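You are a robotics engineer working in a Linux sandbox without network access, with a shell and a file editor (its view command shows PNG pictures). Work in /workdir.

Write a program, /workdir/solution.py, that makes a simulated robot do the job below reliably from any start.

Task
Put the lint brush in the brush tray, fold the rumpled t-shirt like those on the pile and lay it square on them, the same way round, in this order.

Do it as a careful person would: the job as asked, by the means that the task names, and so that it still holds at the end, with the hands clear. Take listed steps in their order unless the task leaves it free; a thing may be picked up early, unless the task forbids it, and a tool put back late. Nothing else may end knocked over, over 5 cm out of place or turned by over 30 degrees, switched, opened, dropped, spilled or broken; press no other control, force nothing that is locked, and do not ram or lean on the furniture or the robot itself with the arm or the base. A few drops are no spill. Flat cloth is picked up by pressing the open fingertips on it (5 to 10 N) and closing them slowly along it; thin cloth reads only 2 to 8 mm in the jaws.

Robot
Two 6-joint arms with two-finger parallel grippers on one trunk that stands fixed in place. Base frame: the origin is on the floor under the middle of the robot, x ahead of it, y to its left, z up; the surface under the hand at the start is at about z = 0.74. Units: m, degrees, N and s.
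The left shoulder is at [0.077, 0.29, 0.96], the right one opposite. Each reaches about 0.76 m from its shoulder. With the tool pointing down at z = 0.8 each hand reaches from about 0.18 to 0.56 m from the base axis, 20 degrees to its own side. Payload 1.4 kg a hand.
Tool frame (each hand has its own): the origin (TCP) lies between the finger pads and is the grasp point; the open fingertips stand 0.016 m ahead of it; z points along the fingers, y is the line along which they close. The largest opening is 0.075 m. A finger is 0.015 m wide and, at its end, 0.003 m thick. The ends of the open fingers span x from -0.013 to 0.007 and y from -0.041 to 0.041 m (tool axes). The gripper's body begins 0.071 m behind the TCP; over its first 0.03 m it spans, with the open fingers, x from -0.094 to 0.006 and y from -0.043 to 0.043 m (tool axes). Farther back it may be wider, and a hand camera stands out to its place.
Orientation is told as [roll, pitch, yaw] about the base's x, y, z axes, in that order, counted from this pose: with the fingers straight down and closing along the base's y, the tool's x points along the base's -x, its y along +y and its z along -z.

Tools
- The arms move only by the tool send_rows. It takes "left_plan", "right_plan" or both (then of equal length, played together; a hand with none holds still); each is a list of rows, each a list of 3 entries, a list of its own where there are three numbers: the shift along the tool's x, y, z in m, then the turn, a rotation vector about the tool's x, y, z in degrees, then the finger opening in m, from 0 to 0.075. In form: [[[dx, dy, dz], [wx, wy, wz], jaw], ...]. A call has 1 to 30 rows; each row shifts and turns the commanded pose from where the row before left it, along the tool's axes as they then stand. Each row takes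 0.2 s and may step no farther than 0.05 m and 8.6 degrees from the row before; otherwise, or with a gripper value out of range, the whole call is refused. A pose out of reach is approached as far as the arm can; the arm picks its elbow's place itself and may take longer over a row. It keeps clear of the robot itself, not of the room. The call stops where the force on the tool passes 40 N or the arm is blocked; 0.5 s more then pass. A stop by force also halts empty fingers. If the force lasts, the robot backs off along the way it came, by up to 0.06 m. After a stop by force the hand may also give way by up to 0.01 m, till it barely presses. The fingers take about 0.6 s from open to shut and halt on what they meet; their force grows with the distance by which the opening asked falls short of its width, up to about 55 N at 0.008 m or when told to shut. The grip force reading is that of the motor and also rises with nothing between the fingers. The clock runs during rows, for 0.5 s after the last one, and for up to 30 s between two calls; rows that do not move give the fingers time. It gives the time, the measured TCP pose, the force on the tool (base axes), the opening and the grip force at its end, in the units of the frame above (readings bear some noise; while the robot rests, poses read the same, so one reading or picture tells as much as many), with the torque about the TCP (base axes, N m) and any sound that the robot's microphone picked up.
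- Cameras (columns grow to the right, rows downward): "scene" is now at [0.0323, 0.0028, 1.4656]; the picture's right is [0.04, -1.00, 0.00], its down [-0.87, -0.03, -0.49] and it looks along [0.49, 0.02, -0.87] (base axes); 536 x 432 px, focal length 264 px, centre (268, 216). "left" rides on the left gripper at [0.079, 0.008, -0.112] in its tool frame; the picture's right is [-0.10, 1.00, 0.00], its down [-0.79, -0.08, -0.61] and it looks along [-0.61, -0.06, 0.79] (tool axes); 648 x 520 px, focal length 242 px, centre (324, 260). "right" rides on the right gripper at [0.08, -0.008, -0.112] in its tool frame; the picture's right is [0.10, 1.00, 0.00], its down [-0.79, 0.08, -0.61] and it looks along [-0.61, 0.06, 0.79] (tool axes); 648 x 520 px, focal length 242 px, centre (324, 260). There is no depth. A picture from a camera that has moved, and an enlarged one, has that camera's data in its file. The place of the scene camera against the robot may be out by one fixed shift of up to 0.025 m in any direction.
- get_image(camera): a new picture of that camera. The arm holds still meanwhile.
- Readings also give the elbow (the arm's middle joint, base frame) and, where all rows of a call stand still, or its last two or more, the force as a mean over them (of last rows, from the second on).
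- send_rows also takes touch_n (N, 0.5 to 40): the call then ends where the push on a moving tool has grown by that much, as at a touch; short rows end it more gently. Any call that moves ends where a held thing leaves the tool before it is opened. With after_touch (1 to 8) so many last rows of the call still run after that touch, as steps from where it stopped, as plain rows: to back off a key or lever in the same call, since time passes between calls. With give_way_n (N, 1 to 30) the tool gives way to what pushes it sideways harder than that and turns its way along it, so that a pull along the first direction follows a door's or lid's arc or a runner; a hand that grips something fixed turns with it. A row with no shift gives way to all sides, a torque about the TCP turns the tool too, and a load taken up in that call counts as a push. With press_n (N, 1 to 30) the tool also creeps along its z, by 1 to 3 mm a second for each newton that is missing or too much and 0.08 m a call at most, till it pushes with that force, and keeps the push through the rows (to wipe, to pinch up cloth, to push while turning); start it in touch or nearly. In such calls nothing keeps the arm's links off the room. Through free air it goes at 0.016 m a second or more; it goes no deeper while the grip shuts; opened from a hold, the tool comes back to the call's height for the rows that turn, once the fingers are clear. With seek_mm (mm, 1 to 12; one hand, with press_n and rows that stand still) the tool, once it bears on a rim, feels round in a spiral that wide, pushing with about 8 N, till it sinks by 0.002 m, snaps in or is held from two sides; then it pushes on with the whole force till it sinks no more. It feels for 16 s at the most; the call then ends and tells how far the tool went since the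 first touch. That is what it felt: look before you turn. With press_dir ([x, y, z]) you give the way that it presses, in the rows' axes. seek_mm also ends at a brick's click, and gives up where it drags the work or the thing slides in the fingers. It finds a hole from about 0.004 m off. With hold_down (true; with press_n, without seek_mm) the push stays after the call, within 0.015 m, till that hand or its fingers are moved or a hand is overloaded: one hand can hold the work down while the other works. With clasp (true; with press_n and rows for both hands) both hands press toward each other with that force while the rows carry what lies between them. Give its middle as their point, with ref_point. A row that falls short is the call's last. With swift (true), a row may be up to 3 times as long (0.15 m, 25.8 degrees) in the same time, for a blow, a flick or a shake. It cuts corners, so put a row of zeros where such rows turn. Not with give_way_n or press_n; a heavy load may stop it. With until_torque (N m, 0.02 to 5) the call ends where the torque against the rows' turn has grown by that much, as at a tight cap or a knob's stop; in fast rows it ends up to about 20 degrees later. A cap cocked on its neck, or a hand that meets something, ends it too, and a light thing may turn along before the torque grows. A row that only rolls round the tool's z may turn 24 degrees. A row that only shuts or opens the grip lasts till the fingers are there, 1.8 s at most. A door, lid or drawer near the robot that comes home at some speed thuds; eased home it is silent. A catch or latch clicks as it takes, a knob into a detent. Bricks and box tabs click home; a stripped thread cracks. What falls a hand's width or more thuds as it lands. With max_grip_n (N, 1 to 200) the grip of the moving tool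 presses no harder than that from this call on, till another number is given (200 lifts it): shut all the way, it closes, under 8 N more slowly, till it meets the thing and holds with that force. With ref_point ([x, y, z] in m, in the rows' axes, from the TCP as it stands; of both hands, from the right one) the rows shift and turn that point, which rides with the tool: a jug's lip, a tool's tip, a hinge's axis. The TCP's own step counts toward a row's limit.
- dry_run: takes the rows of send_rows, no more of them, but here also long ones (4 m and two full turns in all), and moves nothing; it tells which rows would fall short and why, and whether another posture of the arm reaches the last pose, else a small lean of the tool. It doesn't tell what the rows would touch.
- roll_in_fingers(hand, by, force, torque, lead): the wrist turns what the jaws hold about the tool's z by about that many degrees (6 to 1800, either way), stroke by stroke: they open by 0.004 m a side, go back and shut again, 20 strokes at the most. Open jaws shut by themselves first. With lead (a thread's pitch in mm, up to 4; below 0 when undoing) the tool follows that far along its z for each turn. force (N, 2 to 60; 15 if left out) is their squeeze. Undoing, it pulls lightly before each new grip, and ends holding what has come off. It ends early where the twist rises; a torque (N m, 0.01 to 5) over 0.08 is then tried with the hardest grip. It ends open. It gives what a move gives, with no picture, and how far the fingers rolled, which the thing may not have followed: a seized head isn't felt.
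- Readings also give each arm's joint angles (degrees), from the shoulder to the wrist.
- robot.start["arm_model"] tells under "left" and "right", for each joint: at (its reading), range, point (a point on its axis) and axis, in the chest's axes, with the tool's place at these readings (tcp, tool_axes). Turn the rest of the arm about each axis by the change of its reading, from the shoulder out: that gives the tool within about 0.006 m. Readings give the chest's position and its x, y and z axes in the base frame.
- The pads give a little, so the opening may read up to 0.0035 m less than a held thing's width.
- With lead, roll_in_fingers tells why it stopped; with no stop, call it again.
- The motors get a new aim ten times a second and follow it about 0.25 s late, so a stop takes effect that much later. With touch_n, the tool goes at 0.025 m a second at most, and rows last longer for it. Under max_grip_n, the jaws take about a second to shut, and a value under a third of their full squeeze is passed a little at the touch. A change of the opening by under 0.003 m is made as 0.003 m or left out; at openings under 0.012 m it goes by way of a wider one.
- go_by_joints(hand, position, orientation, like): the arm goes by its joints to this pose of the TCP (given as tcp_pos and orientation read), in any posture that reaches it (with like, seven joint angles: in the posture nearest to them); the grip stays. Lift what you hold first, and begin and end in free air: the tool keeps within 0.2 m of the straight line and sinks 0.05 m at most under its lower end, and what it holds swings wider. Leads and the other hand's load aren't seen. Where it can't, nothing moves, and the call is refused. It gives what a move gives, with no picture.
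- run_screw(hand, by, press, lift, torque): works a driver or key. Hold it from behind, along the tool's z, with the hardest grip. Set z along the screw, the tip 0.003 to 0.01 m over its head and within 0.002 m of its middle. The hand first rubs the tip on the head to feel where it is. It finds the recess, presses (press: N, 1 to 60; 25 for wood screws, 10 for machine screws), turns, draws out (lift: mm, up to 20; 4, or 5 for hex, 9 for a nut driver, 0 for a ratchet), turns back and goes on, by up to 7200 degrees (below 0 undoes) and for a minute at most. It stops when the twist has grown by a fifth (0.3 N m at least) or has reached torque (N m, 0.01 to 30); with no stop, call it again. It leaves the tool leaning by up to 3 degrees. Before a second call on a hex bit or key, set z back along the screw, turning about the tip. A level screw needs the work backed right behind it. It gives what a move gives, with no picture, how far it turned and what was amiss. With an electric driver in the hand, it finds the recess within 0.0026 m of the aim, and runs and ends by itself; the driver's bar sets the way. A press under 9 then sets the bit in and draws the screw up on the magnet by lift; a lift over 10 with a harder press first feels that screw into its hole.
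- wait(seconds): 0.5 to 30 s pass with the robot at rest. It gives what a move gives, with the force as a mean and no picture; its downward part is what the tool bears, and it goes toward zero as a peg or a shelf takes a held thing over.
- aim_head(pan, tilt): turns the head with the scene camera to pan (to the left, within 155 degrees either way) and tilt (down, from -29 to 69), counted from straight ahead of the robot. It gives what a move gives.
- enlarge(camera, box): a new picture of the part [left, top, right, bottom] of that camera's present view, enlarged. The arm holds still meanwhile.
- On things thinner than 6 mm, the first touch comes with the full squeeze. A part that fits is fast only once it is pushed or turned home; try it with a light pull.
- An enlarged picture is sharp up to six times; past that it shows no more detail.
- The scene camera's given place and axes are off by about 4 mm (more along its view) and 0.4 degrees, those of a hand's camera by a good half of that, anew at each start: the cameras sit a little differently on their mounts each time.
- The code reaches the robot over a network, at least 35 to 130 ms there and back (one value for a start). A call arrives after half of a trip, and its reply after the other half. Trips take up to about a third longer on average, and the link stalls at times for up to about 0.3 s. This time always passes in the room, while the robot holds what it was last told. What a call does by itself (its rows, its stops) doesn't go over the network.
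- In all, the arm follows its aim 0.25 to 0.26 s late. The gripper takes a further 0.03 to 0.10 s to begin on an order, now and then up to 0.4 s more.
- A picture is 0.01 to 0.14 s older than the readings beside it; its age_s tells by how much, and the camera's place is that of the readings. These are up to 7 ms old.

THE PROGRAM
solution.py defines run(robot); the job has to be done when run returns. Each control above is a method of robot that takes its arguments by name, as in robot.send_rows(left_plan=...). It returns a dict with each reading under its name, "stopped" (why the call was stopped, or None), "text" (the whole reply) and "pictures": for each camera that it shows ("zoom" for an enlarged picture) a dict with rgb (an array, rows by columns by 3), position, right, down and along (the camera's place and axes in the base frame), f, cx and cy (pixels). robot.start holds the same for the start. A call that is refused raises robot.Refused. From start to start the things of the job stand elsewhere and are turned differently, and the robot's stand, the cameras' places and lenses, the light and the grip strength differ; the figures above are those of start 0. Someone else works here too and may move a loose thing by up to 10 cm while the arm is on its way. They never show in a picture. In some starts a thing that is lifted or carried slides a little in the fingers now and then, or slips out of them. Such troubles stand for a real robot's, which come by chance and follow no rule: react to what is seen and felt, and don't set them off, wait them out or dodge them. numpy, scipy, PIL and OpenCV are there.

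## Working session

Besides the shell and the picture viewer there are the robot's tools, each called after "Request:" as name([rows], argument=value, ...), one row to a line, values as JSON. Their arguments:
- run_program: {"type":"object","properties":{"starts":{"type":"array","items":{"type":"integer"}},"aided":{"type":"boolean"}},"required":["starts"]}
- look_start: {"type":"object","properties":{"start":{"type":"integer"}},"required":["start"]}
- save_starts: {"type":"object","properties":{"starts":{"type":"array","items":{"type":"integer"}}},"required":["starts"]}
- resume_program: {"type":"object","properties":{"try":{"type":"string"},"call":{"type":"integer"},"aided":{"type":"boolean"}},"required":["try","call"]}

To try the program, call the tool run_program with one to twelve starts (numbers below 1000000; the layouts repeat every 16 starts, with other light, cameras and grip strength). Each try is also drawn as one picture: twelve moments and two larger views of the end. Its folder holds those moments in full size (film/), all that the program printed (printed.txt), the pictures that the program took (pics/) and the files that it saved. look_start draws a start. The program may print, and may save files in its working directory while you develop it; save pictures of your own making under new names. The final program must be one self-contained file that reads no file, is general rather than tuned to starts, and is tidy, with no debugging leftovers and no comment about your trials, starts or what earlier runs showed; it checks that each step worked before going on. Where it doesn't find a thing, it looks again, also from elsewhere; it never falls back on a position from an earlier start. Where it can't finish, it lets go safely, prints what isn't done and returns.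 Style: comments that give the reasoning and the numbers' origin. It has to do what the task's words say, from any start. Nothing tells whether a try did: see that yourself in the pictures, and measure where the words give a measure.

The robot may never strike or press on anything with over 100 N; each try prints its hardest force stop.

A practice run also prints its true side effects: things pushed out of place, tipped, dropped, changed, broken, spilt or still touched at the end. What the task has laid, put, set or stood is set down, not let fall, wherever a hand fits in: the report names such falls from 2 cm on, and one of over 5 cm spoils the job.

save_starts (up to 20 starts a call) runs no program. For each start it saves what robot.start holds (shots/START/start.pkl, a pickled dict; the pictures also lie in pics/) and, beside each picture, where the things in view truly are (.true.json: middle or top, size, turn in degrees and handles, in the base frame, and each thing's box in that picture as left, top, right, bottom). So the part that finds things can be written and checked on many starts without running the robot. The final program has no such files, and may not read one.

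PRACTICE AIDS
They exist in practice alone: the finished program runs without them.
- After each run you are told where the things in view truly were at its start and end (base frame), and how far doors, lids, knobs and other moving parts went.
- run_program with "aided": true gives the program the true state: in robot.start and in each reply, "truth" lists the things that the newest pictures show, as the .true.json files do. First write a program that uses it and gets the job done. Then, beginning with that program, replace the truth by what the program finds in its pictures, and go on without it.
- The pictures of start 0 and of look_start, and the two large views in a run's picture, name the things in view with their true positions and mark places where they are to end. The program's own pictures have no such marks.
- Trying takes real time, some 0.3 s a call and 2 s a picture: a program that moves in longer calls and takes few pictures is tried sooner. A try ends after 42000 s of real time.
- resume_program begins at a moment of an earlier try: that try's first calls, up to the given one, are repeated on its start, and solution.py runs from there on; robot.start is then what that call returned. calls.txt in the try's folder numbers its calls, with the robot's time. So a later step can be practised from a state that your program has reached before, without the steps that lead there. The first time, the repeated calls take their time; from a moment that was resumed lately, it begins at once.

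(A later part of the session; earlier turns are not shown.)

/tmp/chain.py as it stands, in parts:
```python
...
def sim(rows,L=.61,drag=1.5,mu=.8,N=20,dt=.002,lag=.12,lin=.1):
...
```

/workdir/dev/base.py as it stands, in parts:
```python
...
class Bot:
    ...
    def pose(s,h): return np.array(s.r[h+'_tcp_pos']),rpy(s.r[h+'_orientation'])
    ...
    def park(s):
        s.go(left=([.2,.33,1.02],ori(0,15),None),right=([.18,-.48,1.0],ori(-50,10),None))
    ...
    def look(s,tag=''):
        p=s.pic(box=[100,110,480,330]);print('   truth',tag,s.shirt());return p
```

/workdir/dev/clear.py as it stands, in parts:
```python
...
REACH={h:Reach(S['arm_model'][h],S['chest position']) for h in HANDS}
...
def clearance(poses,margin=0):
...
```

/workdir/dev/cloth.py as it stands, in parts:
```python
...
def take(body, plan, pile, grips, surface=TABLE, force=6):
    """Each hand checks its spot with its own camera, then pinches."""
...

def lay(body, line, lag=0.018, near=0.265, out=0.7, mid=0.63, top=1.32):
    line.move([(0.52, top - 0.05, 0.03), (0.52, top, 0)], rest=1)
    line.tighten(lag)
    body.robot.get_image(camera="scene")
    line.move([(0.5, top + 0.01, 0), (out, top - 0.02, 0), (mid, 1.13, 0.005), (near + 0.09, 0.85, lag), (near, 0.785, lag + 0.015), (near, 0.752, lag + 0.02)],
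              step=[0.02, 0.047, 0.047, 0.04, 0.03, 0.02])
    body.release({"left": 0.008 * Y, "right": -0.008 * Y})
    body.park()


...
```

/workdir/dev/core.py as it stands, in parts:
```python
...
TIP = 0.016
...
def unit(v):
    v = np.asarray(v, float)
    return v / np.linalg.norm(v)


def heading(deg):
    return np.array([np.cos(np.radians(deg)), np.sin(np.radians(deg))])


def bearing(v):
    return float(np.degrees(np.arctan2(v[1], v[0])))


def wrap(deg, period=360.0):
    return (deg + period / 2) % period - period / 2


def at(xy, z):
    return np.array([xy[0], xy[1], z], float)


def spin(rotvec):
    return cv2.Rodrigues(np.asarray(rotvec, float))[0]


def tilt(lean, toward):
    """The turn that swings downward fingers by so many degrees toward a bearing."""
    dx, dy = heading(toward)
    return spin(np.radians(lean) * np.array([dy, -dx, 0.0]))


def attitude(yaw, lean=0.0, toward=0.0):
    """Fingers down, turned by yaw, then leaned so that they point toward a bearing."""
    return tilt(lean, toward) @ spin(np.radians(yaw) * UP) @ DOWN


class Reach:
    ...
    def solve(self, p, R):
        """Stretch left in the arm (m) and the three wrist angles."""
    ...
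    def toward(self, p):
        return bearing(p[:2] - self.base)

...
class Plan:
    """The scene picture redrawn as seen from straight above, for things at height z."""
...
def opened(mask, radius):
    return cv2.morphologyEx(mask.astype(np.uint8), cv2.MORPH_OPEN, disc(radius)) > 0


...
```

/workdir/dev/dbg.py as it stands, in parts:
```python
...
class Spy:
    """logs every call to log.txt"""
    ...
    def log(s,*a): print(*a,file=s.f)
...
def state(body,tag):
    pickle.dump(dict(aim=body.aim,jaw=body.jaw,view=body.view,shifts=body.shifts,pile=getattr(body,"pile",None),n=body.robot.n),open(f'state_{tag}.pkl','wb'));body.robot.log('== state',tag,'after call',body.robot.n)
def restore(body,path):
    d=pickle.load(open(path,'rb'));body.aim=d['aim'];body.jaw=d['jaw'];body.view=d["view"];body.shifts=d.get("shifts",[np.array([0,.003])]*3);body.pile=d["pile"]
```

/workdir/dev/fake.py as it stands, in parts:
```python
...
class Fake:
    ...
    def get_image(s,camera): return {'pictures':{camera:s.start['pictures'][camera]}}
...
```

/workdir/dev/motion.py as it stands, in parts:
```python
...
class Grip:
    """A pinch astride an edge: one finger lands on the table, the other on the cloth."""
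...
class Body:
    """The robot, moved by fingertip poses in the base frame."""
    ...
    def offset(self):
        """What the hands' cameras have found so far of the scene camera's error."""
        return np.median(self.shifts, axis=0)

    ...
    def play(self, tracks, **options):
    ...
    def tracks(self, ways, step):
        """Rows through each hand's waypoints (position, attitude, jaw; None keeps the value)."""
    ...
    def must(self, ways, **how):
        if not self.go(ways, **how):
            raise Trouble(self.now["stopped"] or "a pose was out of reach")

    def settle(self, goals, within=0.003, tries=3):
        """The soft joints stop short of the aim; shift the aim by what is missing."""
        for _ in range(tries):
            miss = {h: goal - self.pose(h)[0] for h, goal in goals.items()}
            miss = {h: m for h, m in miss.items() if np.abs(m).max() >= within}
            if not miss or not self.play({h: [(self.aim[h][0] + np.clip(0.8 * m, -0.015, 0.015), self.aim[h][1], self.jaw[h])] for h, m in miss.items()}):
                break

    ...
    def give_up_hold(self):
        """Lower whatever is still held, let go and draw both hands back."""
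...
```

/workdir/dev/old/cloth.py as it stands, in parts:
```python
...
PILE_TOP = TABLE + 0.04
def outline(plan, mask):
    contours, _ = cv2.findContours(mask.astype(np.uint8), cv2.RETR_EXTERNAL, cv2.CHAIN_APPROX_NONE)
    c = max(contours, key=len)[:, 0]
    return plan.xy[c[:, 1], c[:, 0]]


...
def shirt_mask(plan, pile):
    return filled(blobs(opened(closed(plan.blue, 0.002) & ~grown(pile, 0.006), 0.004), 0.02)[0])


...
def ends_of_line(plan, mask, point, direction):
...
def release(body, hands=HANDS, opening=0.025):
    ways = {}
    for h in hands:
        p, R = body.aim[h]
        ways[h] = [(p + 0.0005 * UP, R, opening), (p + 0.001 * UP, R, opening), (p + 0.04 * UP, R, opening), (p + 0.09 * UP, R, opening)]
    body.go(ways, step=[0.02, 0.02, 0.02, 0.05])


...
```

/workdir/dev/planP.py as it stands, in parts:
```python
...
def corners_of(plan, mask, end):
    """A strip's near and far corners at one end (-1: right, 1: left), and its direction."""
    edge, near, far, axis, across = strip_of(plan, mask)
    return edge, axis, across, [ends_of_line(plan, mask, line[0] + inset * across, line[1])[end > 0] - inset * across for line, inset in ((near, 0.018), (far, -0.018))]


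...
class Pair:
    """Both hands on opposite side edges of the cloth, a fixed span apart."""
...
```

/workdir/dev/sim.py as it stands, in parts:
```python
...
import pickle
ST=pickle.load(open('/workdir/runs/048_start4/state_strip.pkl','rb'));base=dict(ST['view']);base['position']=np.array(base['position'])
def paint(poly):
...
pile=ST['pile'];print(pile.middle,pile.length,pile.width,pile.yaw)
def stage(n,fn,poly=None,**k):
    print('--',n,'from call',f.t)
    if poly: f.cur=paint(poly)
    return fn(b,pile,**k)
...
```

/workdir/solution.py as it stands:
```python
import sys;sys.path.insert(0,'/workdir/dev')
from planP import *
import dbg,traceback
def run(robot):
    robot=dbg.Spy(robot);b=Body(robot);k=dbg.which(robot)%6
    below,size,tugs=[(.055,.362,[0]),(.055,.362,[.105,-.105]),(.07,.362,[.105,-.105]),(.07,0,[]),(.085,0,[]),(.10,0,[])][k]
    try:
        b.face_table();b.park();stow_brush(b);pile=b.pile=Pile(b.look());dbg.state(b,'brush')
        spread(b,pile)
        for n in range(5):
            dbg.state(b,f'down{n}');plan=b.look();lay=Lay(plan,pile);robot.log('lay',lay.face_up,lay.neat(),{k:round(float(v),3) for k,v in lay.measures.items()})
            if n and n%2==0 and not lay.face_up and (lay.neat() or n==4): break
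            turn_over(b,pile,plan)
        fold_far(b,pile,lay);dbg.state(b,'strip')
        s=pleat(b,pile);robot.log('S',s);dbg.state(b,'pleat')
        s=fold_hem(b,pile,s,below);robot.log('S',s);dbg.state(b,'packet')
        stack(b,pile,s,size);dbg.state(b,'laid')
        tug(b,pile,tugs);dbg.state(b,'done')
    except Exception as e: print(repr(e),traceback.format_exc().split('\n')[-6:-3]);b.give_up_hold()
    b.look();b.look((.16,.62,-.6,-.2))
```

```bash
cd /workdir/dev; cat > /tmp/scan.py <<'E'
import sys;sys.path.insert(0,'/workdir/dev')
from clear import *
def posed(r,tip,lean,toward,roll):
    R=attitude(r.toward(tip),lean,toward)
    for _ in range(6):
        R=R@spin([0,0,np.radians(wrap(roll-r.solve(tip-TIP*R[:,2],R)[1][2]))])
    return R
def show(xy,z,turn,Rl,Rr,span=.24):
    P={};s=''
    for h,side,R in(('left',-1,Rl),('right',1,Rr)):
        tip=at(np.array(xy)+side*span/2*heading(turn),z);r=REACH[h]
        if isinstance(R,tuple): R=posed(r,tip,*R)
        P[h]=tip-TIP*R[:,2],R;sl,q,d=r.solve(*P[h])
        s+=f' {h[0]} lean {np.degrees(np.arccos(-R[2,2])):.0f} to {bearing(R[:,2]):.0f} q {np.round(q)} sl {sl:.3f} x {R[:,0].round(1)}'
    c=clearance(P,.035);print(xy,z,s,round(c[0],3),c[1])
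if __name__=='__main__':
  for xy,z,turn,l,r in [((.37,-.18),.75,0,(-85,48,0),(93,24,0)),((.37,-.155),0.85,0,(-85,55,0),(90,5,0)),((.37,-.1),.95,0,(-85,72,0),(80,0,10)),((.37,-.04),1.04,-10,(-85,78,0),(65,0,20)),
   ((.39,.03),1.05,-85,(-85,75,5),(-25,55,15)),((.39,-.02),1.06,-90,(-75,75,5),(-105,60,20)),((.37,-.09),1.11,-90,(-55,75,0),(-130,50,25)),((.33,-.27),1.11,-90,(-40,72,0),(-140,0,30)),((.205,-.396),1.11,-90,(-35,72,0),(-155,-15,25)),
   ((.43,-.396),.89,-90,(-30,55,25),(-150,10,18)),((.48,-.396),.805,-90,(-20,52,25),(-145,15,5))]:
    show(xy,z,turn,tilt(l[2],0)@tilt(l[1],-90)@attitude(l[0]),tilt(r[2],0)@tilt(r[1],90)@attitude(r[0]))
E
python3 /tmp/scan.py
```

```text
(0.37, -0.18) 0.75  l lean 48 to -90 q [-18.  70.  14.] sl 0.167 x [-0.1  0.7 -0.7] r lean 24 to 90 q [ 40. 114. -81.] sl 0.104 x [ 0.1 -0.9 -0.4] 0.035 left cam-table
(0.37, -0.155) 0.85  l lean 55 to -90 q [-15.  66.  14.] sl 0.201 x [-0.1  0.6 -0.8] r lean 5 to 90 q [ 67.  95. -68.] sl 0.051 x [-0.  -1.  -0.1] 0.057 left platform
(0.37, -0.1) 0.95  l lean 72 to -90 q [-27.  53.   9.] sl 0.267 x [-0.1  0.3 -0.9] r lean 10 to 0 q [ 84.  85. -49.] sl 0.011 x [-0.2 -1.  -0. ] 0.059 Lrail2-Rupper
(0.37, -0.04) 1.04  l lean 78 to -90 q [-9. 39. 10.] sl 0.274 x [-0.1  0.2 -1. ] r lean 20 to 0 q [ 97.  78. -31.] sl -0.027 x [-0.4 -0.9 -0.1] 0.063 Lfinger-Rupper
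(0.39, 0.03) 1.05  l lean 75 to -89 q [80. 15. 95.] sl 0.122 x [-0.   0.3 -1. ] r lean 56 to 80 q [ 50. 142.  38.] sl 0.118 x [-1.   0.2  0.1] 0.075 right base-table
(0.39, -0.02) 1.06  l lean 75 to -89 q [49. 17. 54.] sl 0.134 x [-0.2  0.2 -1. ] r lean 62 to 79 q [ 52. 151.  98.] sl 0.173 x [-0.   0.5  0.9] 0.075 right base-table
(0.37, -0.09) 1.11  l lean 75 to -90 q [33. 23.  5.] sl 0.122 x [-0.6  0.2 -0.8] r lean 54 to 70 q [ 79. 144. 104.] sl 0.143 x [0.3 0.5 0.8] 0.075 right base-table
(0.33, -0.27) 1.11  l lean 72 to -90 q [ 15.  46. -32.] sl 0.093 x [-0.8  0.2 -0.6] r lean 30 to 0 q [ 78. 108. 106.] sl 0.131 x [0.7 0.6 0.4] 0.075 right base-table
(0.205, -0.396) 1.11  l lean 72 to -90 q [  9.  67. -47.] sl 0.076 x [-0.8  0.2 -0.5] r lean 29 to -32 q [ 83. 111.  82.] sl 0.123 x [0.9 0.4 0.3] 0.038 Lcam-Rupper
(0.43, -0.396) 0.89  l lean 59 to -74 q [ 13.  71. -18.] sl 0.025 x [-0.6  0.3 -0.7] r lean 21 to 30 q [ 53. 110. 105.] sl 0.122 x [0.8 0.5 0.4] 0.075 right base-table
(0.48, -0.396) 0.805  l lean 56 to -72 q [ 25.  70. -25.] sl -0.004 x [-0.7  0.2 -0.6] r lean 16 to 72 q [ 65. 105. 106.] sl 0.053 x [0.8 0.6 0.2] 0.075 right base-table
```

```bash
cd /workdir/dev; cat > /tmp/scan2.py <<'E'
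from scan import *
def opts(h,tip,want,rolls,prev):
    r=REACH[h];o=[]
    for lean in range(0,161,10):
        for tw in range(-120,121,10):
            R=attitude(0,lean,tw)
            for roll in rolls:
                R=posed(r,tip,lean,tw,roll);sl,q,d=r.solve(tip-TIP*R[:,2],R)
                if sl>.015 and d>.15 and abs(q[0])<80 and abs(q[1]-90)<72 and abs(q[2]-roll)<2:
                    o.append((round(np.degrees(np.arccos(R[:,0]@want))+(0 if prev is None else .15*np.abs(q-prev).sum()),1),lean,tw,roll,q))
    return sorted(o,key=lambda t:t[0])
pl,pr=None,np.array([50,142,60])
for xy,z in [((.42,-.03),1.2),((.42,-.05),1.33),((.4,-.1),1.44),((.35,-.25),1.44),((.3,-.396),1.44),((.19,-.396),1.44),((.38,-.396),1.33),((.3,-.396),1.22),((.19,-.396),1.12)]:
    L=opts('left',at(np.add(xy,[0,.12]),z),-UP,range(-40,61,20),pl);Rr=opts('right',at(np.add(xy,[0,-.12]),z),UP,[108],pr)
    if L and Rr: pl,pr=L[0][4],Rr[0][4];show(xy,z,-90,L[0][1:4],Rr[0][1:4])
    else: print(xy,z,len(L),len(Rr))
E
cd /tmp; python3 scan2.py
```

```text
(0.42, -0.03) 1.2  l lean 90 to -60 q [-7. 41.  0.] sl 0.180 x [ 0.  0. -1.] r lean 70 to 70 q [ 55. 155. 108.] sl 0.107 x [-0.2  0.4  0.9] 0.075 right base-table
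(0.42, -0.05) 1.33  l lean 90 to -60 q [23. 45. -0.] sl 0.063 x [-0. -0. -1.] r lean 70 to 60 q [ 79. 151. 108.] sl 0.017 x [-0.3  0.5  0.8] 0.075 right base-table
(0.4, -0.1) 1.44  l lean 110 to -70 q [ -4.  45. -20.] sl 0.044 x [ 0.1 -0.3 -0.9] r lean 110 to -40 q [-65.  23. 108.] sl 0.134 x [-0.1  0.4  0.9] 0.075 right base-table
(0.35, -0.25) 1.44  l lean 110 to -70 q [ 10.  69. -20.] sl 0.015 x [-0.1 -0.4 -0.9] r lean 110 to -60 q [-55.  24. 108.] sl 0.167 x [0.1 0.4 0.9] 0.06 Lfinger-Rcam
(0.3, -0.396) 1.44 0 61
(0.19, -0.396) 1.44  l lean 130 to -90 q [-27.  76. -20.] sl 0.020 x [-0.1 -0.6 -0.8] r lean 110 to -100 q [-53.  23. 108.] sl 0.187 x [0.3 0.3 0.9] 0.02 Lcam-Rfore
(0.38, -0.396) 1.33  l lean 120 to -80 q [-29.  67. -20.] sl 0.020 x [-0.  -0.5 -0.9] r lean 110 to -80 q [-64.  30. 108.] sl 0.216 x [0.5 0.4 0.8] 0.039 Lfinger-Rcam
(0.3, -0.396) 1.22  l lean 90 to -80 q [ 1. 72.  0.] sl 0.050 x [ 0. -0. -1.] r lean 110 to -80 q [-79.  35. 108.] sl 0.348 x [0.6 0.4 0.7] 0.041 Lfinger-Rcam
(0.19, -0.396) 1.12  l lean 90 to -90 q [-25.  72.  -0.] sl 0.136 x [-0.  0. -1.] r lean 70 to -20 q [ 72. 160. 108.] sl 0.235 x [ 0.3 -0.2  0.9] -0.048 Lrail-Rupper/tmp/scan2.py:10: RuntimeWarning: invalid value encountered in arccos
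  o.append((round(np.degrees(np.arccos(R[:,0]@want))+(0 if prev is None else .15*np.abs(q-prev).sum()),1),lean,tw,roll,q))
```

```bash
cd /tmp; cat > /tmp/scan3.py <<'E'
from scan import *
for xy,z,turn,l,r in [((.37,-.155),.85,0,(55,-90,14),(5,90,-68)),((.37,-.1),.95,0,(72,-90,9),(20,10,-49)),((.37,-.04),1.06,-15,(78,-80,10),(42,20,-20)),((.41,-.03),1.18,-70,(90,-60,0),(60,60,60)),
 ((.42,-.05),1.31,-90,(90,-60,0),(72,60,108)),((.38,-.14),1.44,-90,(115,-70,-10),(100,65,108)),((.35,-.25),1.44,-90,(120,-70,-10),(100,45,108)),((.28,-.396),1.44,-90,(138,-72,0),(100,5,108)),((.19,-.396),1.44,-90,(135,-78,0),(100,0,108)),
 ((.38,-.396),1.33,-90,(125,-70,0),(80,10,108)),((.3,-.396),1.22,-90,(95,-80,-10),(55,10,108)),((.195,-.396),1.13,-90,(72,-90,-47),(32,-10,108)),((.35,-.396),.98,-90,(66,-80,-30),(24,20,108)),((.49,-.396),.815,-90,(62,-68,-25),(16,72,108))]:
    show(xy,z,turn,l,r)
E
python3 scan3.py
cat > /tmp/ch2.py <<'E'
from chain import *
H=1.44
plans={'a':[(.19,H),(.235,H),(.28,H),(.32,H-.02),(.35,H-.055),(.38,H-.09),(.39,H-.13)],
'b':[(.28,H),(.235,H),(.19,H),(.19,H),(.27,H),(.35,H-.05),(.40,H-.13)],
'c':[(.28,H),(.235,H),(.19,H),(.2,H),(.29,H),(.34,H-.04),(.38,H-.13)],
'd':[(.28,H),(.22,H),(.17,H),(.2,H),(.29,H),(.33,H-.03),(.35,H-.06),(.33,H-.16)],
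'e':[(.18,H),(.29,H),(.35,H-.045),(.38,H-.09),(.36,H-.18)],
'f':[(.28,H),(.22,H),(.17,H),(.18,H),(.29,H),(.34,H-.04),(.35,H-.06),(.33,H-.19)],
}
for name,r in plans.items():
    o=[]
    for drag,lin in((.5,.05),(2,.2),(6,.5)):
        for dz in(-.015,.01):
            tr,p=sim([(x,z+dz) for x,z in r]+[(r[-1][0]-.03,r[-1][1]-.04+dz)],drag=drag,lin=lin,L=.63,dt=.004);o.append(round(float(p[-1,0]),2))
    print(name,o)
E
python3 ch2.py
```

```text
(0.37, -0.155) 0.85  l lean 55 to -90 q [-15.  66.  14.] sl 0.201 x [-0.1  0.6 -0.8] r lean 5 to 90 q [ 67.  95. -68.] sl 0.051 x [-0.  -1.  -0.1] 0.057 left platform
(0.37, -0.1) 0.95  l lean 72 to -90 q [-27.  53.   9.] sl 0.267 x [-0.1  0.3 -0.9] r lean 20 to 10 q [ 61.  83. -49.] sl 0.053 x [-0.2 -1.  -0.1] 0.073 Lrail-Rrail
(0.37, -0.04) 1.06  l lean 78 to -80 q [-6. 52. 10.] sl 0.279 x [-0.   0.2 -1. ] r lean 42 to 20 q [ 50.  81. -20.] sl 0.061 x [-0.4 -0.7 -0.6] 0.075 right base-table
(0.41, -0.03) 1.18  l lean 90 to -60 q [-7. 45. -0.] sl 0.221 x [-0. -0. -1.] r lean 60 to 60 q [ 59. 139.  60.] sl 0.061 x [-0.8  0.6  0.2] 0.075 right base-table
(0.42, -0.05) 1.31  l lean 90 to -60 q [18. 45. -0.] sl 0.081 x [-0. -0. -1.] r lean 72 to 60 q [ 66. 152. 108.] sl 0.043 x [-0.4  0.5  0.8] 0.075 right base-table
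(0.38, -0.14) 1.44  l lean 115 to -70 q [-11.  55. -10.] sl 0.061 x [ 0.3 -0.3 -0.9] r lean 100 to 65 q [-78. 169. 108.] sl 0.012 x [ 0.1  0.2 -1. ] 0.075 right base-table
(0.35, -0.25) 1.44  l lean 120 to -70 q [-15.  72. -10.] sl 0.047 x [ 0.2 -0.5 -0.9] r lean 100 to 45 q [-94. 168. 108.] sl 0.011 x [ 0.3 -0.1 -0.9] 0.075 right base-table
(0.28, -0.396) 1.44  l lean 138 to -72 q [-35.  88.  -0.] sl 0.010 x [ 0.3 -0.7 -0.7] r lean 100 to 5 q [-50. 170. 108.] sl 0.049 x [ 0.1  0.6 -0.8] 0.075 right base-table
(0.19, -0.396) 1.44  l lean 135 to -78 q [-36.  89.  -0.] sl 0.029 x [ 0.2 -0.7 -0.7] r lean 100 to 0 q [-114.  161.  108.] sl 0.015 x [ 0.1 -0.7 -0.7] 0.041 left fore-post
(0.38, -0.396) 1.33  l lean 125 to -70 q [-39.  80.  -0.] sl 0.035 x [ 0.3 -0.5 -0.8] r lean 80 to 10 q [ 52. 160. 108.] sl 0.049 x [0.  0.7 0.7] 0.075 right base-table
(0.3, -0.396) 1.22  l lean 95 to -80 q [-10.  71. -10.] sl 0.065 x [-0.1 -0.1 -1. ] r lean 55 to 10 q [102. 145. 108.] sl 0.058 x [ 0.6 -0.   0.8] 0.075 right base-table
(0.195, -0.396) 1.13  l lean 72 to -90 q [ 13.  69. -47.] sl 0.067 x [-0.8  0.2 -0.6] r lean 32 to -10 q [ 97. 121. 108.] sl 0.109 x [ 0.8 -0.2  0.5] 0.027 Lfinger-Rupper
(0.35, -0.396) 0.98  l lean 66 to -80 q [  3.  68. -30.] sl 0.063 x [-0.7  0.2 -0.7] r lean 24 to 20 q [ 65. 113. 108.] sl 0.143 x [0.9 0.3 0.4] 0.075 right base-table
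(0.49, -0.396) 0.815  l lean 62 to -68 q [  5.  72. -25.] sl 0.011 x [-0.7  0.1 -0.7] r lean 16 to 72 q [ 69. 105. 108.] sl 0.045 x [0.8 0.5 0.2] 0.075 right base-table
a [0.3, 0.37, 0.29, 0.35, 0.26, 0.32]
b [0.27, 0.31, 0.23, 0.27, 0.18, 0.21]
c [0.24, 0.28, 0.21, 0.24, 0.18, 0.21]
d [0.32, 0.35, 0.27, 0.31, 0.23, 0.26]
e [0.29, 0.32, 0.26, 0.3, 0.23, 0.25]
f [0.32, 0.35, 0.27, 0.3, 0.22, 0.25]
```

```bash
cd /workdir/runs; for r in 031_start0 031_start3 036_start0 037_start0 039_start0 040_start0 035_start0; do echo == $r; grep "shirt \[\|== state" $r/log.txt | sed -n '/state pleat\|state strip/,$p' | sed 's/ open.*top/ top/; s/^ *shirt//; s/, /,/g; s/{}//' | uniq | awk '/state packet/{print;exit}{print}' | cut -c1-150; done; for r in 039 040 041 046; do tail -n +5 ${r}_start0/solution.py | cut -c1-220; done; grep -n -A32 "^def fold_hem" ../dev/old/cloth_P.py | cut -c1-220
```

```text
== 031_start0
== state strip after call 129
 [[0.307,0.42,0.747],[0.441,0.437,0.756],[0.334,-0.119,0.762],[0.415,-0.115,0.746]] neck [0.386,-0.231,0.742] top 0.786 
== state pleat after call 141
 [[0.311,0.101,0.747],[0.439,0.132,0.758],[0.327,-0.122,0.761],[0.407,-0.11,0.745]] neck [0.389,-0.228,0.742] top 0.811 
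 [[0.279,0.181,1.129],[0.435,0.2,1.112],[0.327,-0.117,0.763],[0.409,-0.108,0.745]] neck [0.387,-0.228,0.742] top 1.133 
== state packet after call 163
== 031_start3
== 036_start0
== state strip after call 16
 [[0.307,0.424,0.747],[0.422,0.429,0.76],[0.445,-0.136,0.75],[0.409,-0.114,0.745]] neck [0.379,-0.229,0.742] top 0.776 
== state pleat after call 28
 [[0.335,0.062,0.747],[0.451,0.071,0.756],[0.442,-0.139,0.749],[0.403,-0.12,0.745]] neck [0.385,-0.234,0.742] top 0.816 
 [[0.296,0.164,1.067],[0.438,0.169,1.082],[0.444,-0.138,0.749],[0.406,-0.115,0.745]] neck [0.38,-0.232,0.742] top 1.125 
== state packet after call 42
== 037_start0
== 039_start0
== 040_start0
== 035_start0
== state strip after call 16
 [[0.306,0.425,0.747],[0.421,0.429,0.757],[0.441,-0.136,0.751],[0.406,-0.114,0.745]] neck [0.375,-0.229,0.742] top 0.779 
 [[0.346,0.107,0.747],[0.461,0.111,0.757],[0.356,-0.117,1.024],[0.401,-0.155,1.045]] neck [0.367,-0.235,1.132] top 1.191 
 [[0.353,0.068,0.747],[0.467,0.075,0.757],[0.359,-0.121,1.053],[0.365,-0.158,1.039]] neck [0.365,-0.235,1.167] top 1.226 
 [[0.355,0.066,0.747],[0.471,0.058,0.755],[0.481,-0.068,0.762],[0.303,-0.065,0.789]] neck [0.357,-0.118,0.953] top 1.001 
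== state packet after call 41
    robot=dbg.Spy(robot);b=Body(robot);dbg.restore(b,'/workdir/runs/036_start0/state_pleat.pkl');pile=b.pile
    s=(np.array([ 0.37712429, -0.2266186 ]), np.array([-0.02198169,  0.99975837]),.663)
    try:
        fold_hem(b,pile,s);dbg.state(b,'packet')
        stack(b,pile,s);dbg.state(b,'done')
    except Exception as e: print(repr(e),traceback.format_exc().split('\n')[-6:-3]);b.give_up_hold()
    b.look();b.look((.16,.62,-.6,-.2))
    robot=dbg.Spy(robot);b=Body(robot);dbg.restore(b,'/workdir/runs/039_start0/state_packet.pkl');pile=b.pile
    s=(np.array([ 0.37712429, -0.2266186 ]), np.array([-0.02198169,  0.99975837]),.663)
    try:
        stack(b,pile,s,below=.055);dbg.state(b,'done')
    except Exception as e: print(repr(e),traceback.format_exc().split('\n')[-6:-3]);b.give_up_hold()
    b.look();b.look((.16,.62,-.6,-.2))
    robot=dbg.Spy(robot);b=Body(robot);dbg.restore(b,'/workdir/runs/039_start0/state_packet.pkl');pile=b.pile
    s=(np.array([ 0.37712429, -0.2266186 ]), np.array([-0.02198169,  0.99975837]),.663)
    try:
        stack(b,pile,s,below=.055);dbg.state(b,'done')
    except Exception as e: print(repr(e),traceback.format_exc().split('\n')[-6:-3]);b.give_up_hold()
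    b.look();b.look((.16,.62,-.6,-.2))
    robot=dbg.Spy(robot);b=Body(robot);dbg.restore(b,'/workdir/runs/036_start0/state_pleat.pkl');pile=b.pile
    s=(np.array([ 0.37712429, -0.2266186 ]), np.array([-0.02198169,  0.99975837]),.663)
    try:
        s=fold_hem(b,pile,s);print(s);dbg.state(b,'packet')
        stack(b,pile,s);dbg.state(b,'done')
    except Exception as e: print(repr(e),traceback.format_exc().split('\n')[-6:-3]);b.give_up_hold()
    b.look();b.look((.16,.62,-.6,-.2))
186:def fold_hem(body, pile, strip, short=0.033, inside=0.038, pull=0.07):
187-    collar, axis, length = strip
188-    across = np.array([axis[1], -axis[0]])
189-    plan = body.look()
190-    mask = shirt_mask(plan, pile.mask)
191-    edge = outline(plan, mask)
192-    corners = {h: edge[np.argmax(edge @ (axis + sign * 0.7 * across))] for h, sign in (("left", 1), ("right", -1))}
193-    along = unit(corners["left"] - corners["right"])
194-    inward = np.array([along[1], -along[0]])
195-    ends = {h: ends_of_line(plan, mask, corners[h] + sign * inside * along, -inward)[1] for h, sign in (("left", -1), ("right", 1))}
196-    body.robot.log('hem', corners, ends)
197-    spots = take(body, plan, pile, {"right": Grip(ends["right"], inward, bearing(along), 0.014, 0.055, dip=3)})
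198-    body.must({"right": (None, tilt(42, 90) @ tilt(8, 180) @ attitude(25), None)})
199-    spots.update(take(body, plan, pile, {"left": Grip(ends["left"], inward, bearing(along) - 10, 0.014, 0.055, dip=4)}))
200-    span = np.linalg.norm(spots["left"] - spots["right"]) + 0.002
201-    base = collar + body.offset()
202-
203-    def go(stops, step, move=body.must, **how):
204-        move({h: [(at(base + up * axis + sign * span / 2 * across, z), tilt(lean, 90) @ tilt(back, 180) @ attitude(35) if h == "right" else attitude(-30, 25, -90), None)
205-                       for up, z, lean, back in stops] for h, sign in (("left", 1), ("right", -1))}, step=step, **how)
206-
207-    land = short + 0.036
208-    half = (length - short) / 2
209-    fold = short + half
210-    go([(fold + 0.01, 0.87, 42, 8), (fold + 0.04, 1.0, 45, 0), (fold + 0.05, TABLE + half + pull, 50, 0)], 0.035, body.go)
211-    body.robot.get_image(camera="scene")
212-    go([(fold + 0.015, TABLE + half - 0.01, 45, 0), (fold - 0.45 * half, TABLE + 0.7 * half, 30, 0), (land + 0.03, TABLE + 0.1, 10, 8), (land, TABLE + 0.055, 5, 10), (land, TABLE + 0.025, 5, 10)], [0.03, 0.035, 0.035
213-    body.release({h: -0.025 * axis for h in HANDS})
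214-    body.park()
215-
216-
217-def stack(body, pile, below=0.048):
218-    plan = body.look()
```

```bash
cd /workdir/dev; sed -i 's/def lay(body, line, lag=0.018, near=0.265/def lay(body, line, lag=0.018, near=0.254/' cloth.py; cp planQ.py old/planQ_035.py; cat > planQ.py <<'E'
from planP import *


def hem_of(plan, middle, axis, across):
    """The middle of the strip's left end."""
    points = plan.xy[opened(plan.blue, 0.004)]
    up, side = (points - middle) @ axis, (points - middle) @ across
    end = np.median([up[np.abs(side - s) < 0.004].max() for s in np.linspace(-0.09, 0.09, 7) if np.any(np.abs(side - s) < 0.004)])
    last = side[(up > end - 0.05) & (up < end - 0.015)]
    return middle + end * axis + np.mean(np.percentile(last, [1, 99])) * across, np.ptp(np.percentile(last, [1, 99]))


def fold_collar(body, pile, fold_y=-0.228, size=0.36, below=0.02, deep=0.02):
    plan = body.look()
    mask = shirt_mask(plan, pile.mask)
    edge, axis, across, (near, far) = corners_of(plan, mask, -1)
    turned = bearing(across)
    middle = (near + far) / 2
    middle = middle + max(below, pile.edge[:, 1].max() + 0.04 - middle[1]) * axis
    sides = ends_of_line(plan, mask, middle, across)
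    length, tips = (ends_of_line(plan, mask, middle, axis)[1] - middle) @ axis, middle @ axis - (edge @ axis).min()
    body.robot.log('strip', round(turned, 1), near, far, sides, 'length', round(length, 3), 'tips', round(tips, 3))
    grips = {"left": Grip(sides[0], heading(turned + 25), turned - 65, deep, 0.054, dip=4, sweep=deep - 0.011, least=0.002),
             "right": Grip(sides[1], heading(turned + 155), turned + 65, deep, 0.054, dip=7, sweep=deep - 0.011, least=0.002)}
    take(body, plan, pile, {"left": grips["left"]})
    body.must({"left": (None, tilt(48, -105) @ attitude(-65), None)})
    take(body, plan, pile, {"right": grips["right"]})
    pair = Pair(body, (body.touch["right"] - body.touch["left"])[:2] @ across + 0.004)
    base = (body.touch["left"] + body.touch["right"])[:2] / 2

    def go(stops, step, **how):
        turn = bearing(axis) - 90
        pair.move([(base + (y - base[1]) * axis, TABLE + z, turn, attitude(turn + left[0], left[1], -100), attitude(turn + right[0], right[1], right[2])) for y, z, left, right in stops], step, **how)

    upper = size - tips - 0.012
    hem_y = fold_y + length + tips - size - 0.018
    high, poses = 0.39, ((-60, 65), (55, 10, 20))
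    go([(fold_y + 0.02, 0.12, (-65, 55), (65, 10, 20)), (fold_y + 0.012, high, *poses)], 0.035)
    for attempt in range(3):
        body.settle({h: at(body.pose(h)[0], TABLE + high) for h in HANDS}, tries=1)
        seen, wide = hem_of(body.look(), middle, axis, across)
        body.robot.log('top', round(high, 3), 'hem', round(hem_y, 3), seen, wide)
        if seen[1] - hem_y < 0.008 or attempt == 2:
            break
        high = min(high + seen[1] - hem_y, 0.52)
        go([(fold_y + 0.012, high, *poses)], 0.02)
    fold_y += seen[1] - hem_y + body.offset()[1]
    base = base + (fold_y - base[1]) * axis
    axis = unit(seen + body.offset() + (grips["left"].got - grips["right"].got) / 2 * across - base)
    end = fold_y + 0.012 + upper
    go([(fold_y, upper + 0.06, *poses), (fold_y + 0.005, upper + 0.015, *poses), (fold_y + 0.5 * upper, 0.04 + 0.55 * upper, (-55, 50), (55, 10, 20))], 0.03)
    body.look()
    go([(end - 0.045, 0.095, (-45, 30), (45, 15, 40))], 0.025)
    body.look()
    go([(end - 0.015, 0.06, (0, 20), (0, 20, 40)), (end, 0.04, (55, 15), (-55, 20, 50))], 0.02)
    body.settle({h: body.aim[h][0] for h in HANDS}, tries=2)
    body.look()
    body.play(body.tracks({h: [(body.aim[h][0] - 0.02 * UP, None, None)] for h in HANDS}, 0.013))
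    body.release({"left": 0.016 * heading(turned + 145), "right": 0.016 * heading(turned + 35)})
    body.park()
    body.look((0.18, 0.6, -0.3, 0.2))
    return seen, axis


def stack(body, pile, hem, axis, beyond=0.02, deep=0.026):
    plan = body.look()
    plan = Plan(plan.pic, TABLE + 0.012, plan.area)
    mask = shirt_mask(plan, pile.mask)
    edge = outline(plan, mask)
    across = np.array([axis[1], -axis[0]])
    turned = bearing(across)
    sides = ends_of_line(plan, mask, hem - beyond * axis, across)
    up = (edge - sides[0]) @ axis
    hang, band = -np.percentile(up, 8), up.max()
    body.robot.log('packet', round(turned, 1), sides, 'hang', round(hang, 3), 'band', round(band, 3), 'wide', np.ptp(edge @ across).round(3))
    grips = {"left": Grip(sides[0], heading(turned - 18), turned + 72, deep, 0.06, dip=7, lean=18, sweep=deep - 0.012, least=0.0034),
             "right": Grip(sides[1], heading(turned + 185), turned + 95, deep, 0.06, dip=8, lean=24, sweep=deep - 0.012, least=0.0034)}
    take(body, plan, pile, grips, force=6)
    pair = Pair(body, (body.touch["right"] - body.touch["left"])[:2] @ across + 0.008)
    mid = (body.touch["left"] + body.touch["right"])[:2] / 2
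    ahead = heading(wrap(pile.yaw, 180))
    left = np.array([-ahead[1], ahead[0]])
    last = bearing(ahead) - 90
    end = pile.middle + body.offset() + (hang - band) / 2 * ahead + (grips["right"].got - grips["left"].got) / 2 * left
    start = end - (hang - 0.016) * ahead
    high = PILE_TOP + hang + 0.04
    body.robot.log('carry', pair.span, start, end)

    def go(stops, step, **how):
        pair.move([(xy, z, turn, attitude(*l), attitude(*r)) for xy, z, turn, l, r in stops], step, **how)

    go([(mid - 0.025 * axis, 0.85, turned, (62, 0, 0), (90, 40, 90)), (mid - 0.08 * axis + 0.02 * across, 0.95, turned - 5, (35, 20, 0), (85, 50, 90)),
        (mid - 0.14 * axis + 0.02 * across, 1.05, turned - 25, (0, 50, -45), (65, 55, 80))], 0.03)
    body.robot.get_image(camera="scene")
    go([(np.array([0.37, -0.14]), high, -85, (-40, 72, -80), (20, 55, 55)), (np.array([0.33, -0.27]), high, -90, (-40, 72, -90), (0, 35, 0)), (start, high, last, (-35, 72, -90), (-10, 30, -30))], 0.03, rest=2)
    body.robot.get_image(camera="scene")
    go([(start, high - 0.04, last, (-35, 72, -90), (-10, 30, -30)), (start + 0.05 * ahead, high - 0.08, last, (-30, 70, -85), (-5, 30, -10)),
        (end - 0.05 * ahead, PILE_TOP + 0.11, last, (-43, 59, -74), (5, 35, 20)),
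        (end - 0.01 * ahead, PILE_TOP + 0.055, last, (-37, 58, -72), (10, 35, 35)), (end, PILE_TOP + 0.025, last, (-32, 58, -72), (10, 30, 50))], 0.025)
    body.robot.get_image(camera="scene")
    body.release({"left": 0.02 * left, "right": -0.02 * left}, opening=0.03)
    body.go({"left": (np.array([0.35, -0.08, 0.93]), attitude(-30), None), "right": (np.array([0.35, -0.52, 0.96]), attitude(-30), None)})
    body.park()
E
cat > /tmp/simQ.py <<'E'
import sys;sys.path.insert(0,'/workdir/dev')
from sim import *
from planQ import *
import planQ
STRIP=[(.228,.435),(.485,.435),(.505,-.22),(.45,-.245),(.44,-.23),(.37,-.22),(.3,-.23),(.288,-.245),(.228,-.22)]
PACK=[(.228,.11),(.29,.13),(.44,.13),(.5,.11),(.5,-.225),(.228,-.225)]
seq=[.14,.075]
planQ.hem_of=lambda *a:(np.array([.36,seq.pop(0)]),.26)
if len(sys.argv)>1:
    import fake,clear
    mv=Pair.move
    def move(s,stops,step,**k):
        for st in stops:
            mv(s,[st],step if not isinstance(step,list) else .03,**k)
            print(np.round(st[0],3),round(st[1],3),*[(h[0],np.round(q[1]).tolist(),round(float(q[0]),3),b.aim[h][1][:,0].round(1).tolist()) for h in HANDS for q in [b.reach[h].solve(b.aim[h][0]-TIP*b.aim[h][1][:,2],b.aim[h][1])]])
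    Pair.move=move
hem,axis=stage('collar',fold_collar,STRIP);stage('stack',stack,PACK,hem=hem,axis=axis);print(f.now['clock'])
E
python3 /tmp/simQ.py v
```

```text
[ 0.35925879 -0.40008081] 0.35367617797851564 0.28262661743164064 0.4373640716075897
-- collar from call 1
[ 0.38  -0.208] 0.86 ('l', [1.0, 56.0, -8.0], 0.12, [-0.5, 0.6, -0.7]) ('r', [55.0, 91.0, -50.0], 0.077, [-0.4, -0.9, -0.1])
[ 0.38  -0.216] 1.13 ('l', [26.0, 50.0, -20.0], 0.052, [-0.6, 0.4, -0.7]) ('r', [62.0, 89.0, -41.0], 0.047, [-0.4, -0.8, -0.5])
CLOSE call 21 -0.016 Lrail2-Rneck 2 [[0.26, -0.2, 1.15], [0.48, -0.22, 1.15]]
[ 0.38  -0.216] 1.194 ('l', [15.0, 48.0, -23.0], 0.056, [-0.5, 0.2, -0.8]) ('r', [57.0, 88.0, -42.0], 0.046, [-0.3, -0.8, -0.6])
CLOSE call 22 0.013 Lrail2-Rneck 0 [[0.26, -0.2, 1.2], [0.49, -0.22, 1.2]]
CLOSE call 23 0.006 Lrail2-Rneck 1 [[0.26, -0.21, 1.17], [0.49, -0.22, 1.17]]
[ 0.38  -0.229] 1.11 ('l', [22.0, 51.0, -23.0], 0.053, [-0.6, 0.4, -0.7]) ('r', [62.0, 89.0, -45.0], 0.053, [-0.4, -0.8, -0.4])
[ 0.38  -0.224] 1.065 ('l', [24.0, 51.0, -21.0], 0.059, [-0.6, 0.4, -0.7]) ('r', [66.0, 89.0, -44.0], 0.049, [-0.4, -0.8, -0.4])
[ 0.371 -0.074] 0.951 ('l', [25.0, 53.0, -8.0], 0.161, [-0.7, 0.6, -0.5]) ('r', [55.0, 87.0, -27.0], 0.054, [-0.5, -0.8, -0.4])
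[0.363 0.048] 0.835 ('l', [26.0, 64.0, -2.0], 0.227, [-0.8, 0.6, -0.3]) ('r', [54.0, 90.0, -8.0], 0.019, [-0.6, -0.7, -0.4])
CLOSE call 27 -0.003 Lrail-Rcam 5 [[0.24, 0.08, 0.81], [0.48, 0.08, 0.81]]
[0.362 0.078] 0.8 ('l', [24.0, 72.0, -40.0], 0.245, [-1.0, -0.0, 0.1]) ('r', [54.0, 90.0, 36.0], 0.013, [-1.0, -0.0, -0.3])
CLOSE call 28 -0.006 Lrail-Rcam 1 [[0.24, 0.08, 0.81], [0.48, 0.09, 0.81]]
[0.361 0.093] 0.78 ('l', [19.0, 76.0, -91.0], 0.285, [-0.5, -0.8, 0.2]) ('r', [40.0, 94.0, 90.0], 0.041, [-0.6, 0.8, 0.1])
-- stack from call 33
[0.373 0.022] 0.85 ('l', [52.0, 90.0, -110.0], 0.172, [-0.5, -0.9, -0.0]) ('r', [42.0, 124.0, -53.0], 0.057, [0.0, -0.8, -0.6])
[ 0.396 -0.032] 0.95 ('l', [64.0, 107.0, -90.0], 0.107, [-0.8, -0.6, -0.3]) ('r', [52.0, 137.0, -57.0], 0.049, [-0.1, -0.6, -0.8])
[ 0.4   -0.092] 1.05 ('l', [30.0, 97.0, -51.0], 0.159, [-0.8, -0.2, -0.5]) ('r', [62.0, 144.0, -49.0], 0.049, [-0.3, -0.5, -0.8])
[ 0.37 -0.14] 1.103 ('l', [14.0, 42.0, -19.0], 0.147, [-0.7, 0.1, -0.7]) ('r', [69.0, 140.0, -22.0], 0.107, [-0.7, -0.1, -0.7])
[ 0.33 -0.27] 1.103 ('l', [13.0, 47.0, -32.0], 0.093, [-0.8, 0.2, -0.6]) ('r', [73.0, 102.0, -18.0], 0.105, [-0.8, 0.0, -0.6])
[ 0.195 -0.402] 1.103 ('l', [8.0, 69.0, -48.0], 0.073, [-0.8, 0.2, -0.5]) ('r', [82.0, 105.0, -47.0], 0.102, [-0.9, 0.1, -0.5])
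[ 0.195 -0.402] 1.063 ('l', [-1.0, 69.0, -48.0], 0.094, [-0.8, 0.2, -0.5]) ('r', [73.0, 105.0, -47.0], 0.139, [-0.9, 0.1, -0.5])
[ 0.245 -0.401] 1.023 ('l', [-4.0, 70.0, -48.0], 0.094, [-0.8, 0.1, -0.5]) ('r', [67.0, 111.0, -47.0], 0.15, [-0.9, 0.1, -0.5])
[ 0.413 -0.4  ] 0.89 ('l', [4.0, 72.0, -20.0], 0.037, [-0.6, 0.2, -0.8]) ('r', [40.0, 120.0, -40.0], 0.137, [-0.8, -0.0, -0.6])
[ 0.453 -0.4  ] 0.835 ('l', [5.0, 72.0, -23.0], 0.019, [-0.7, 0.2, -0.7]) ('r', [45.0, 123.0, -44.0], 0.097, [-0.9, -0.1, -0.5])
[ 0.463 -0.4  ] 0.805 ('l', [4.0, 71.0, -28.0], 0.013, [-0.7, 0.2, -0.7]) ('r', [58.0, 120.0, -45.0], 0.055, [-0.9, -0.1, -0.4])
96.6
```

```bash
cd /workdir/dev; python3 - <<'E'
s=open('planQ.py').read()
s=s.replace("((-60, 65), (55, 10, 20))","((-62, 75), (58, 50, 50))").replace("(-55, 50), (55, 10, 20))","(-58, 55), (55, 28, 50))")
s=s.replace("(0, 20), (0, 20, 40)), (end, 0.04, (55, 15), (-55, 20, 50))]","(45, 20), (25, 20, 40)), (end, 0.04, (62, 15), (-58, 20, 50))]")
open('planQ.py','w').write(s)
E
python3 /tmp/simQ.py; cat > ../solution.py <<'E'
import sys;sys.path.insert(0,'/workdir/dev')
from planQ import *
import dbg,traceback
def run(robot):
    robot=dbg.Spy(robot);b=Body(robot);dbg.restore(b,'/workdir/runs/048_start4/state_strip.pkl');pile=b.pile
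    try:
        s=fold_collar(b,pile);robot.log('S',s);dbg.state(b,'packet')
        stack(b,pile,*s);dbg.state(b,'done')
    except Exception as e: print(repr(e),traceback.format_exc().split('\n')[-6:-3]);b.give_up_hold()
    b.look();b.look((.16,.62,-.6,-.2))
E
```

```text
[ 0.35925879 -0.40008081] 0.35367617797851564 0.28262661743164064 0.4373640716075897
-- collar from call 1
CLOSE call 24 0.013 Lrail-Rcam 17 [[0.24, 0.08, 0.8], [0.48, 0.09, 0.8]]
-- stack from call 29
89.0
```

Request:
resume_program(try="048_start4", call=112, aided=true)

```text
start 4: the program ran to its end; ended at 292 s after 60 calls; force stops 0; side effects: none; picture: runs/049_start4/film.png
truly, at the start (base frame, m): lint brush middle [0.328, 0.245, 0.752], turned -20.0 degrees; cleanroom t-shirt middle [0.451, -0.041, 0.754], its own corners (two of the hem, then the upper outer ends) [[0.212, 0.164, 0.742], [0.201, -0.19, 0.764], [0.577, -0.237, 0.743], [0.594, 0.231, 0.747]], the middle of its top edge [0.597, -0.049, 0.77], 44% lying open; folded cleanroom t-shirt middle [0.367, -0.396, 0.769], turned -89.0 degrees; folded cleanroom t-shirt middle [0.385, -0.403, 0.749], turned -91.0 degrees
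truly, at the end (base frame, m): lint brush middle [0.739, -0.35, 0.756], turned -102.0 degrees; brush tray top [0.735, -0.345, 0.744], turned -103.0 degrees; cleanroom t-shirt middle [0.321, -0.36, 0.789], its own corners (two of the hem, then the upper outer ends) [[0.343, -0.198, 0.746], [0.381, -0.228, 0.755], [0.303, -0.502, 0.78], [0.398, -0.347, 0.783]], the middle of its top edge [0.497, -0.383, 0.781], 32% lying open; folded cleanroom t-shirt middle [0.367, -0.396, 0.769], turned -89.0 degrees; folded cleanroom t-shirt middle [0.385, -0.403, 0.749], turned -91.0 degrees
```

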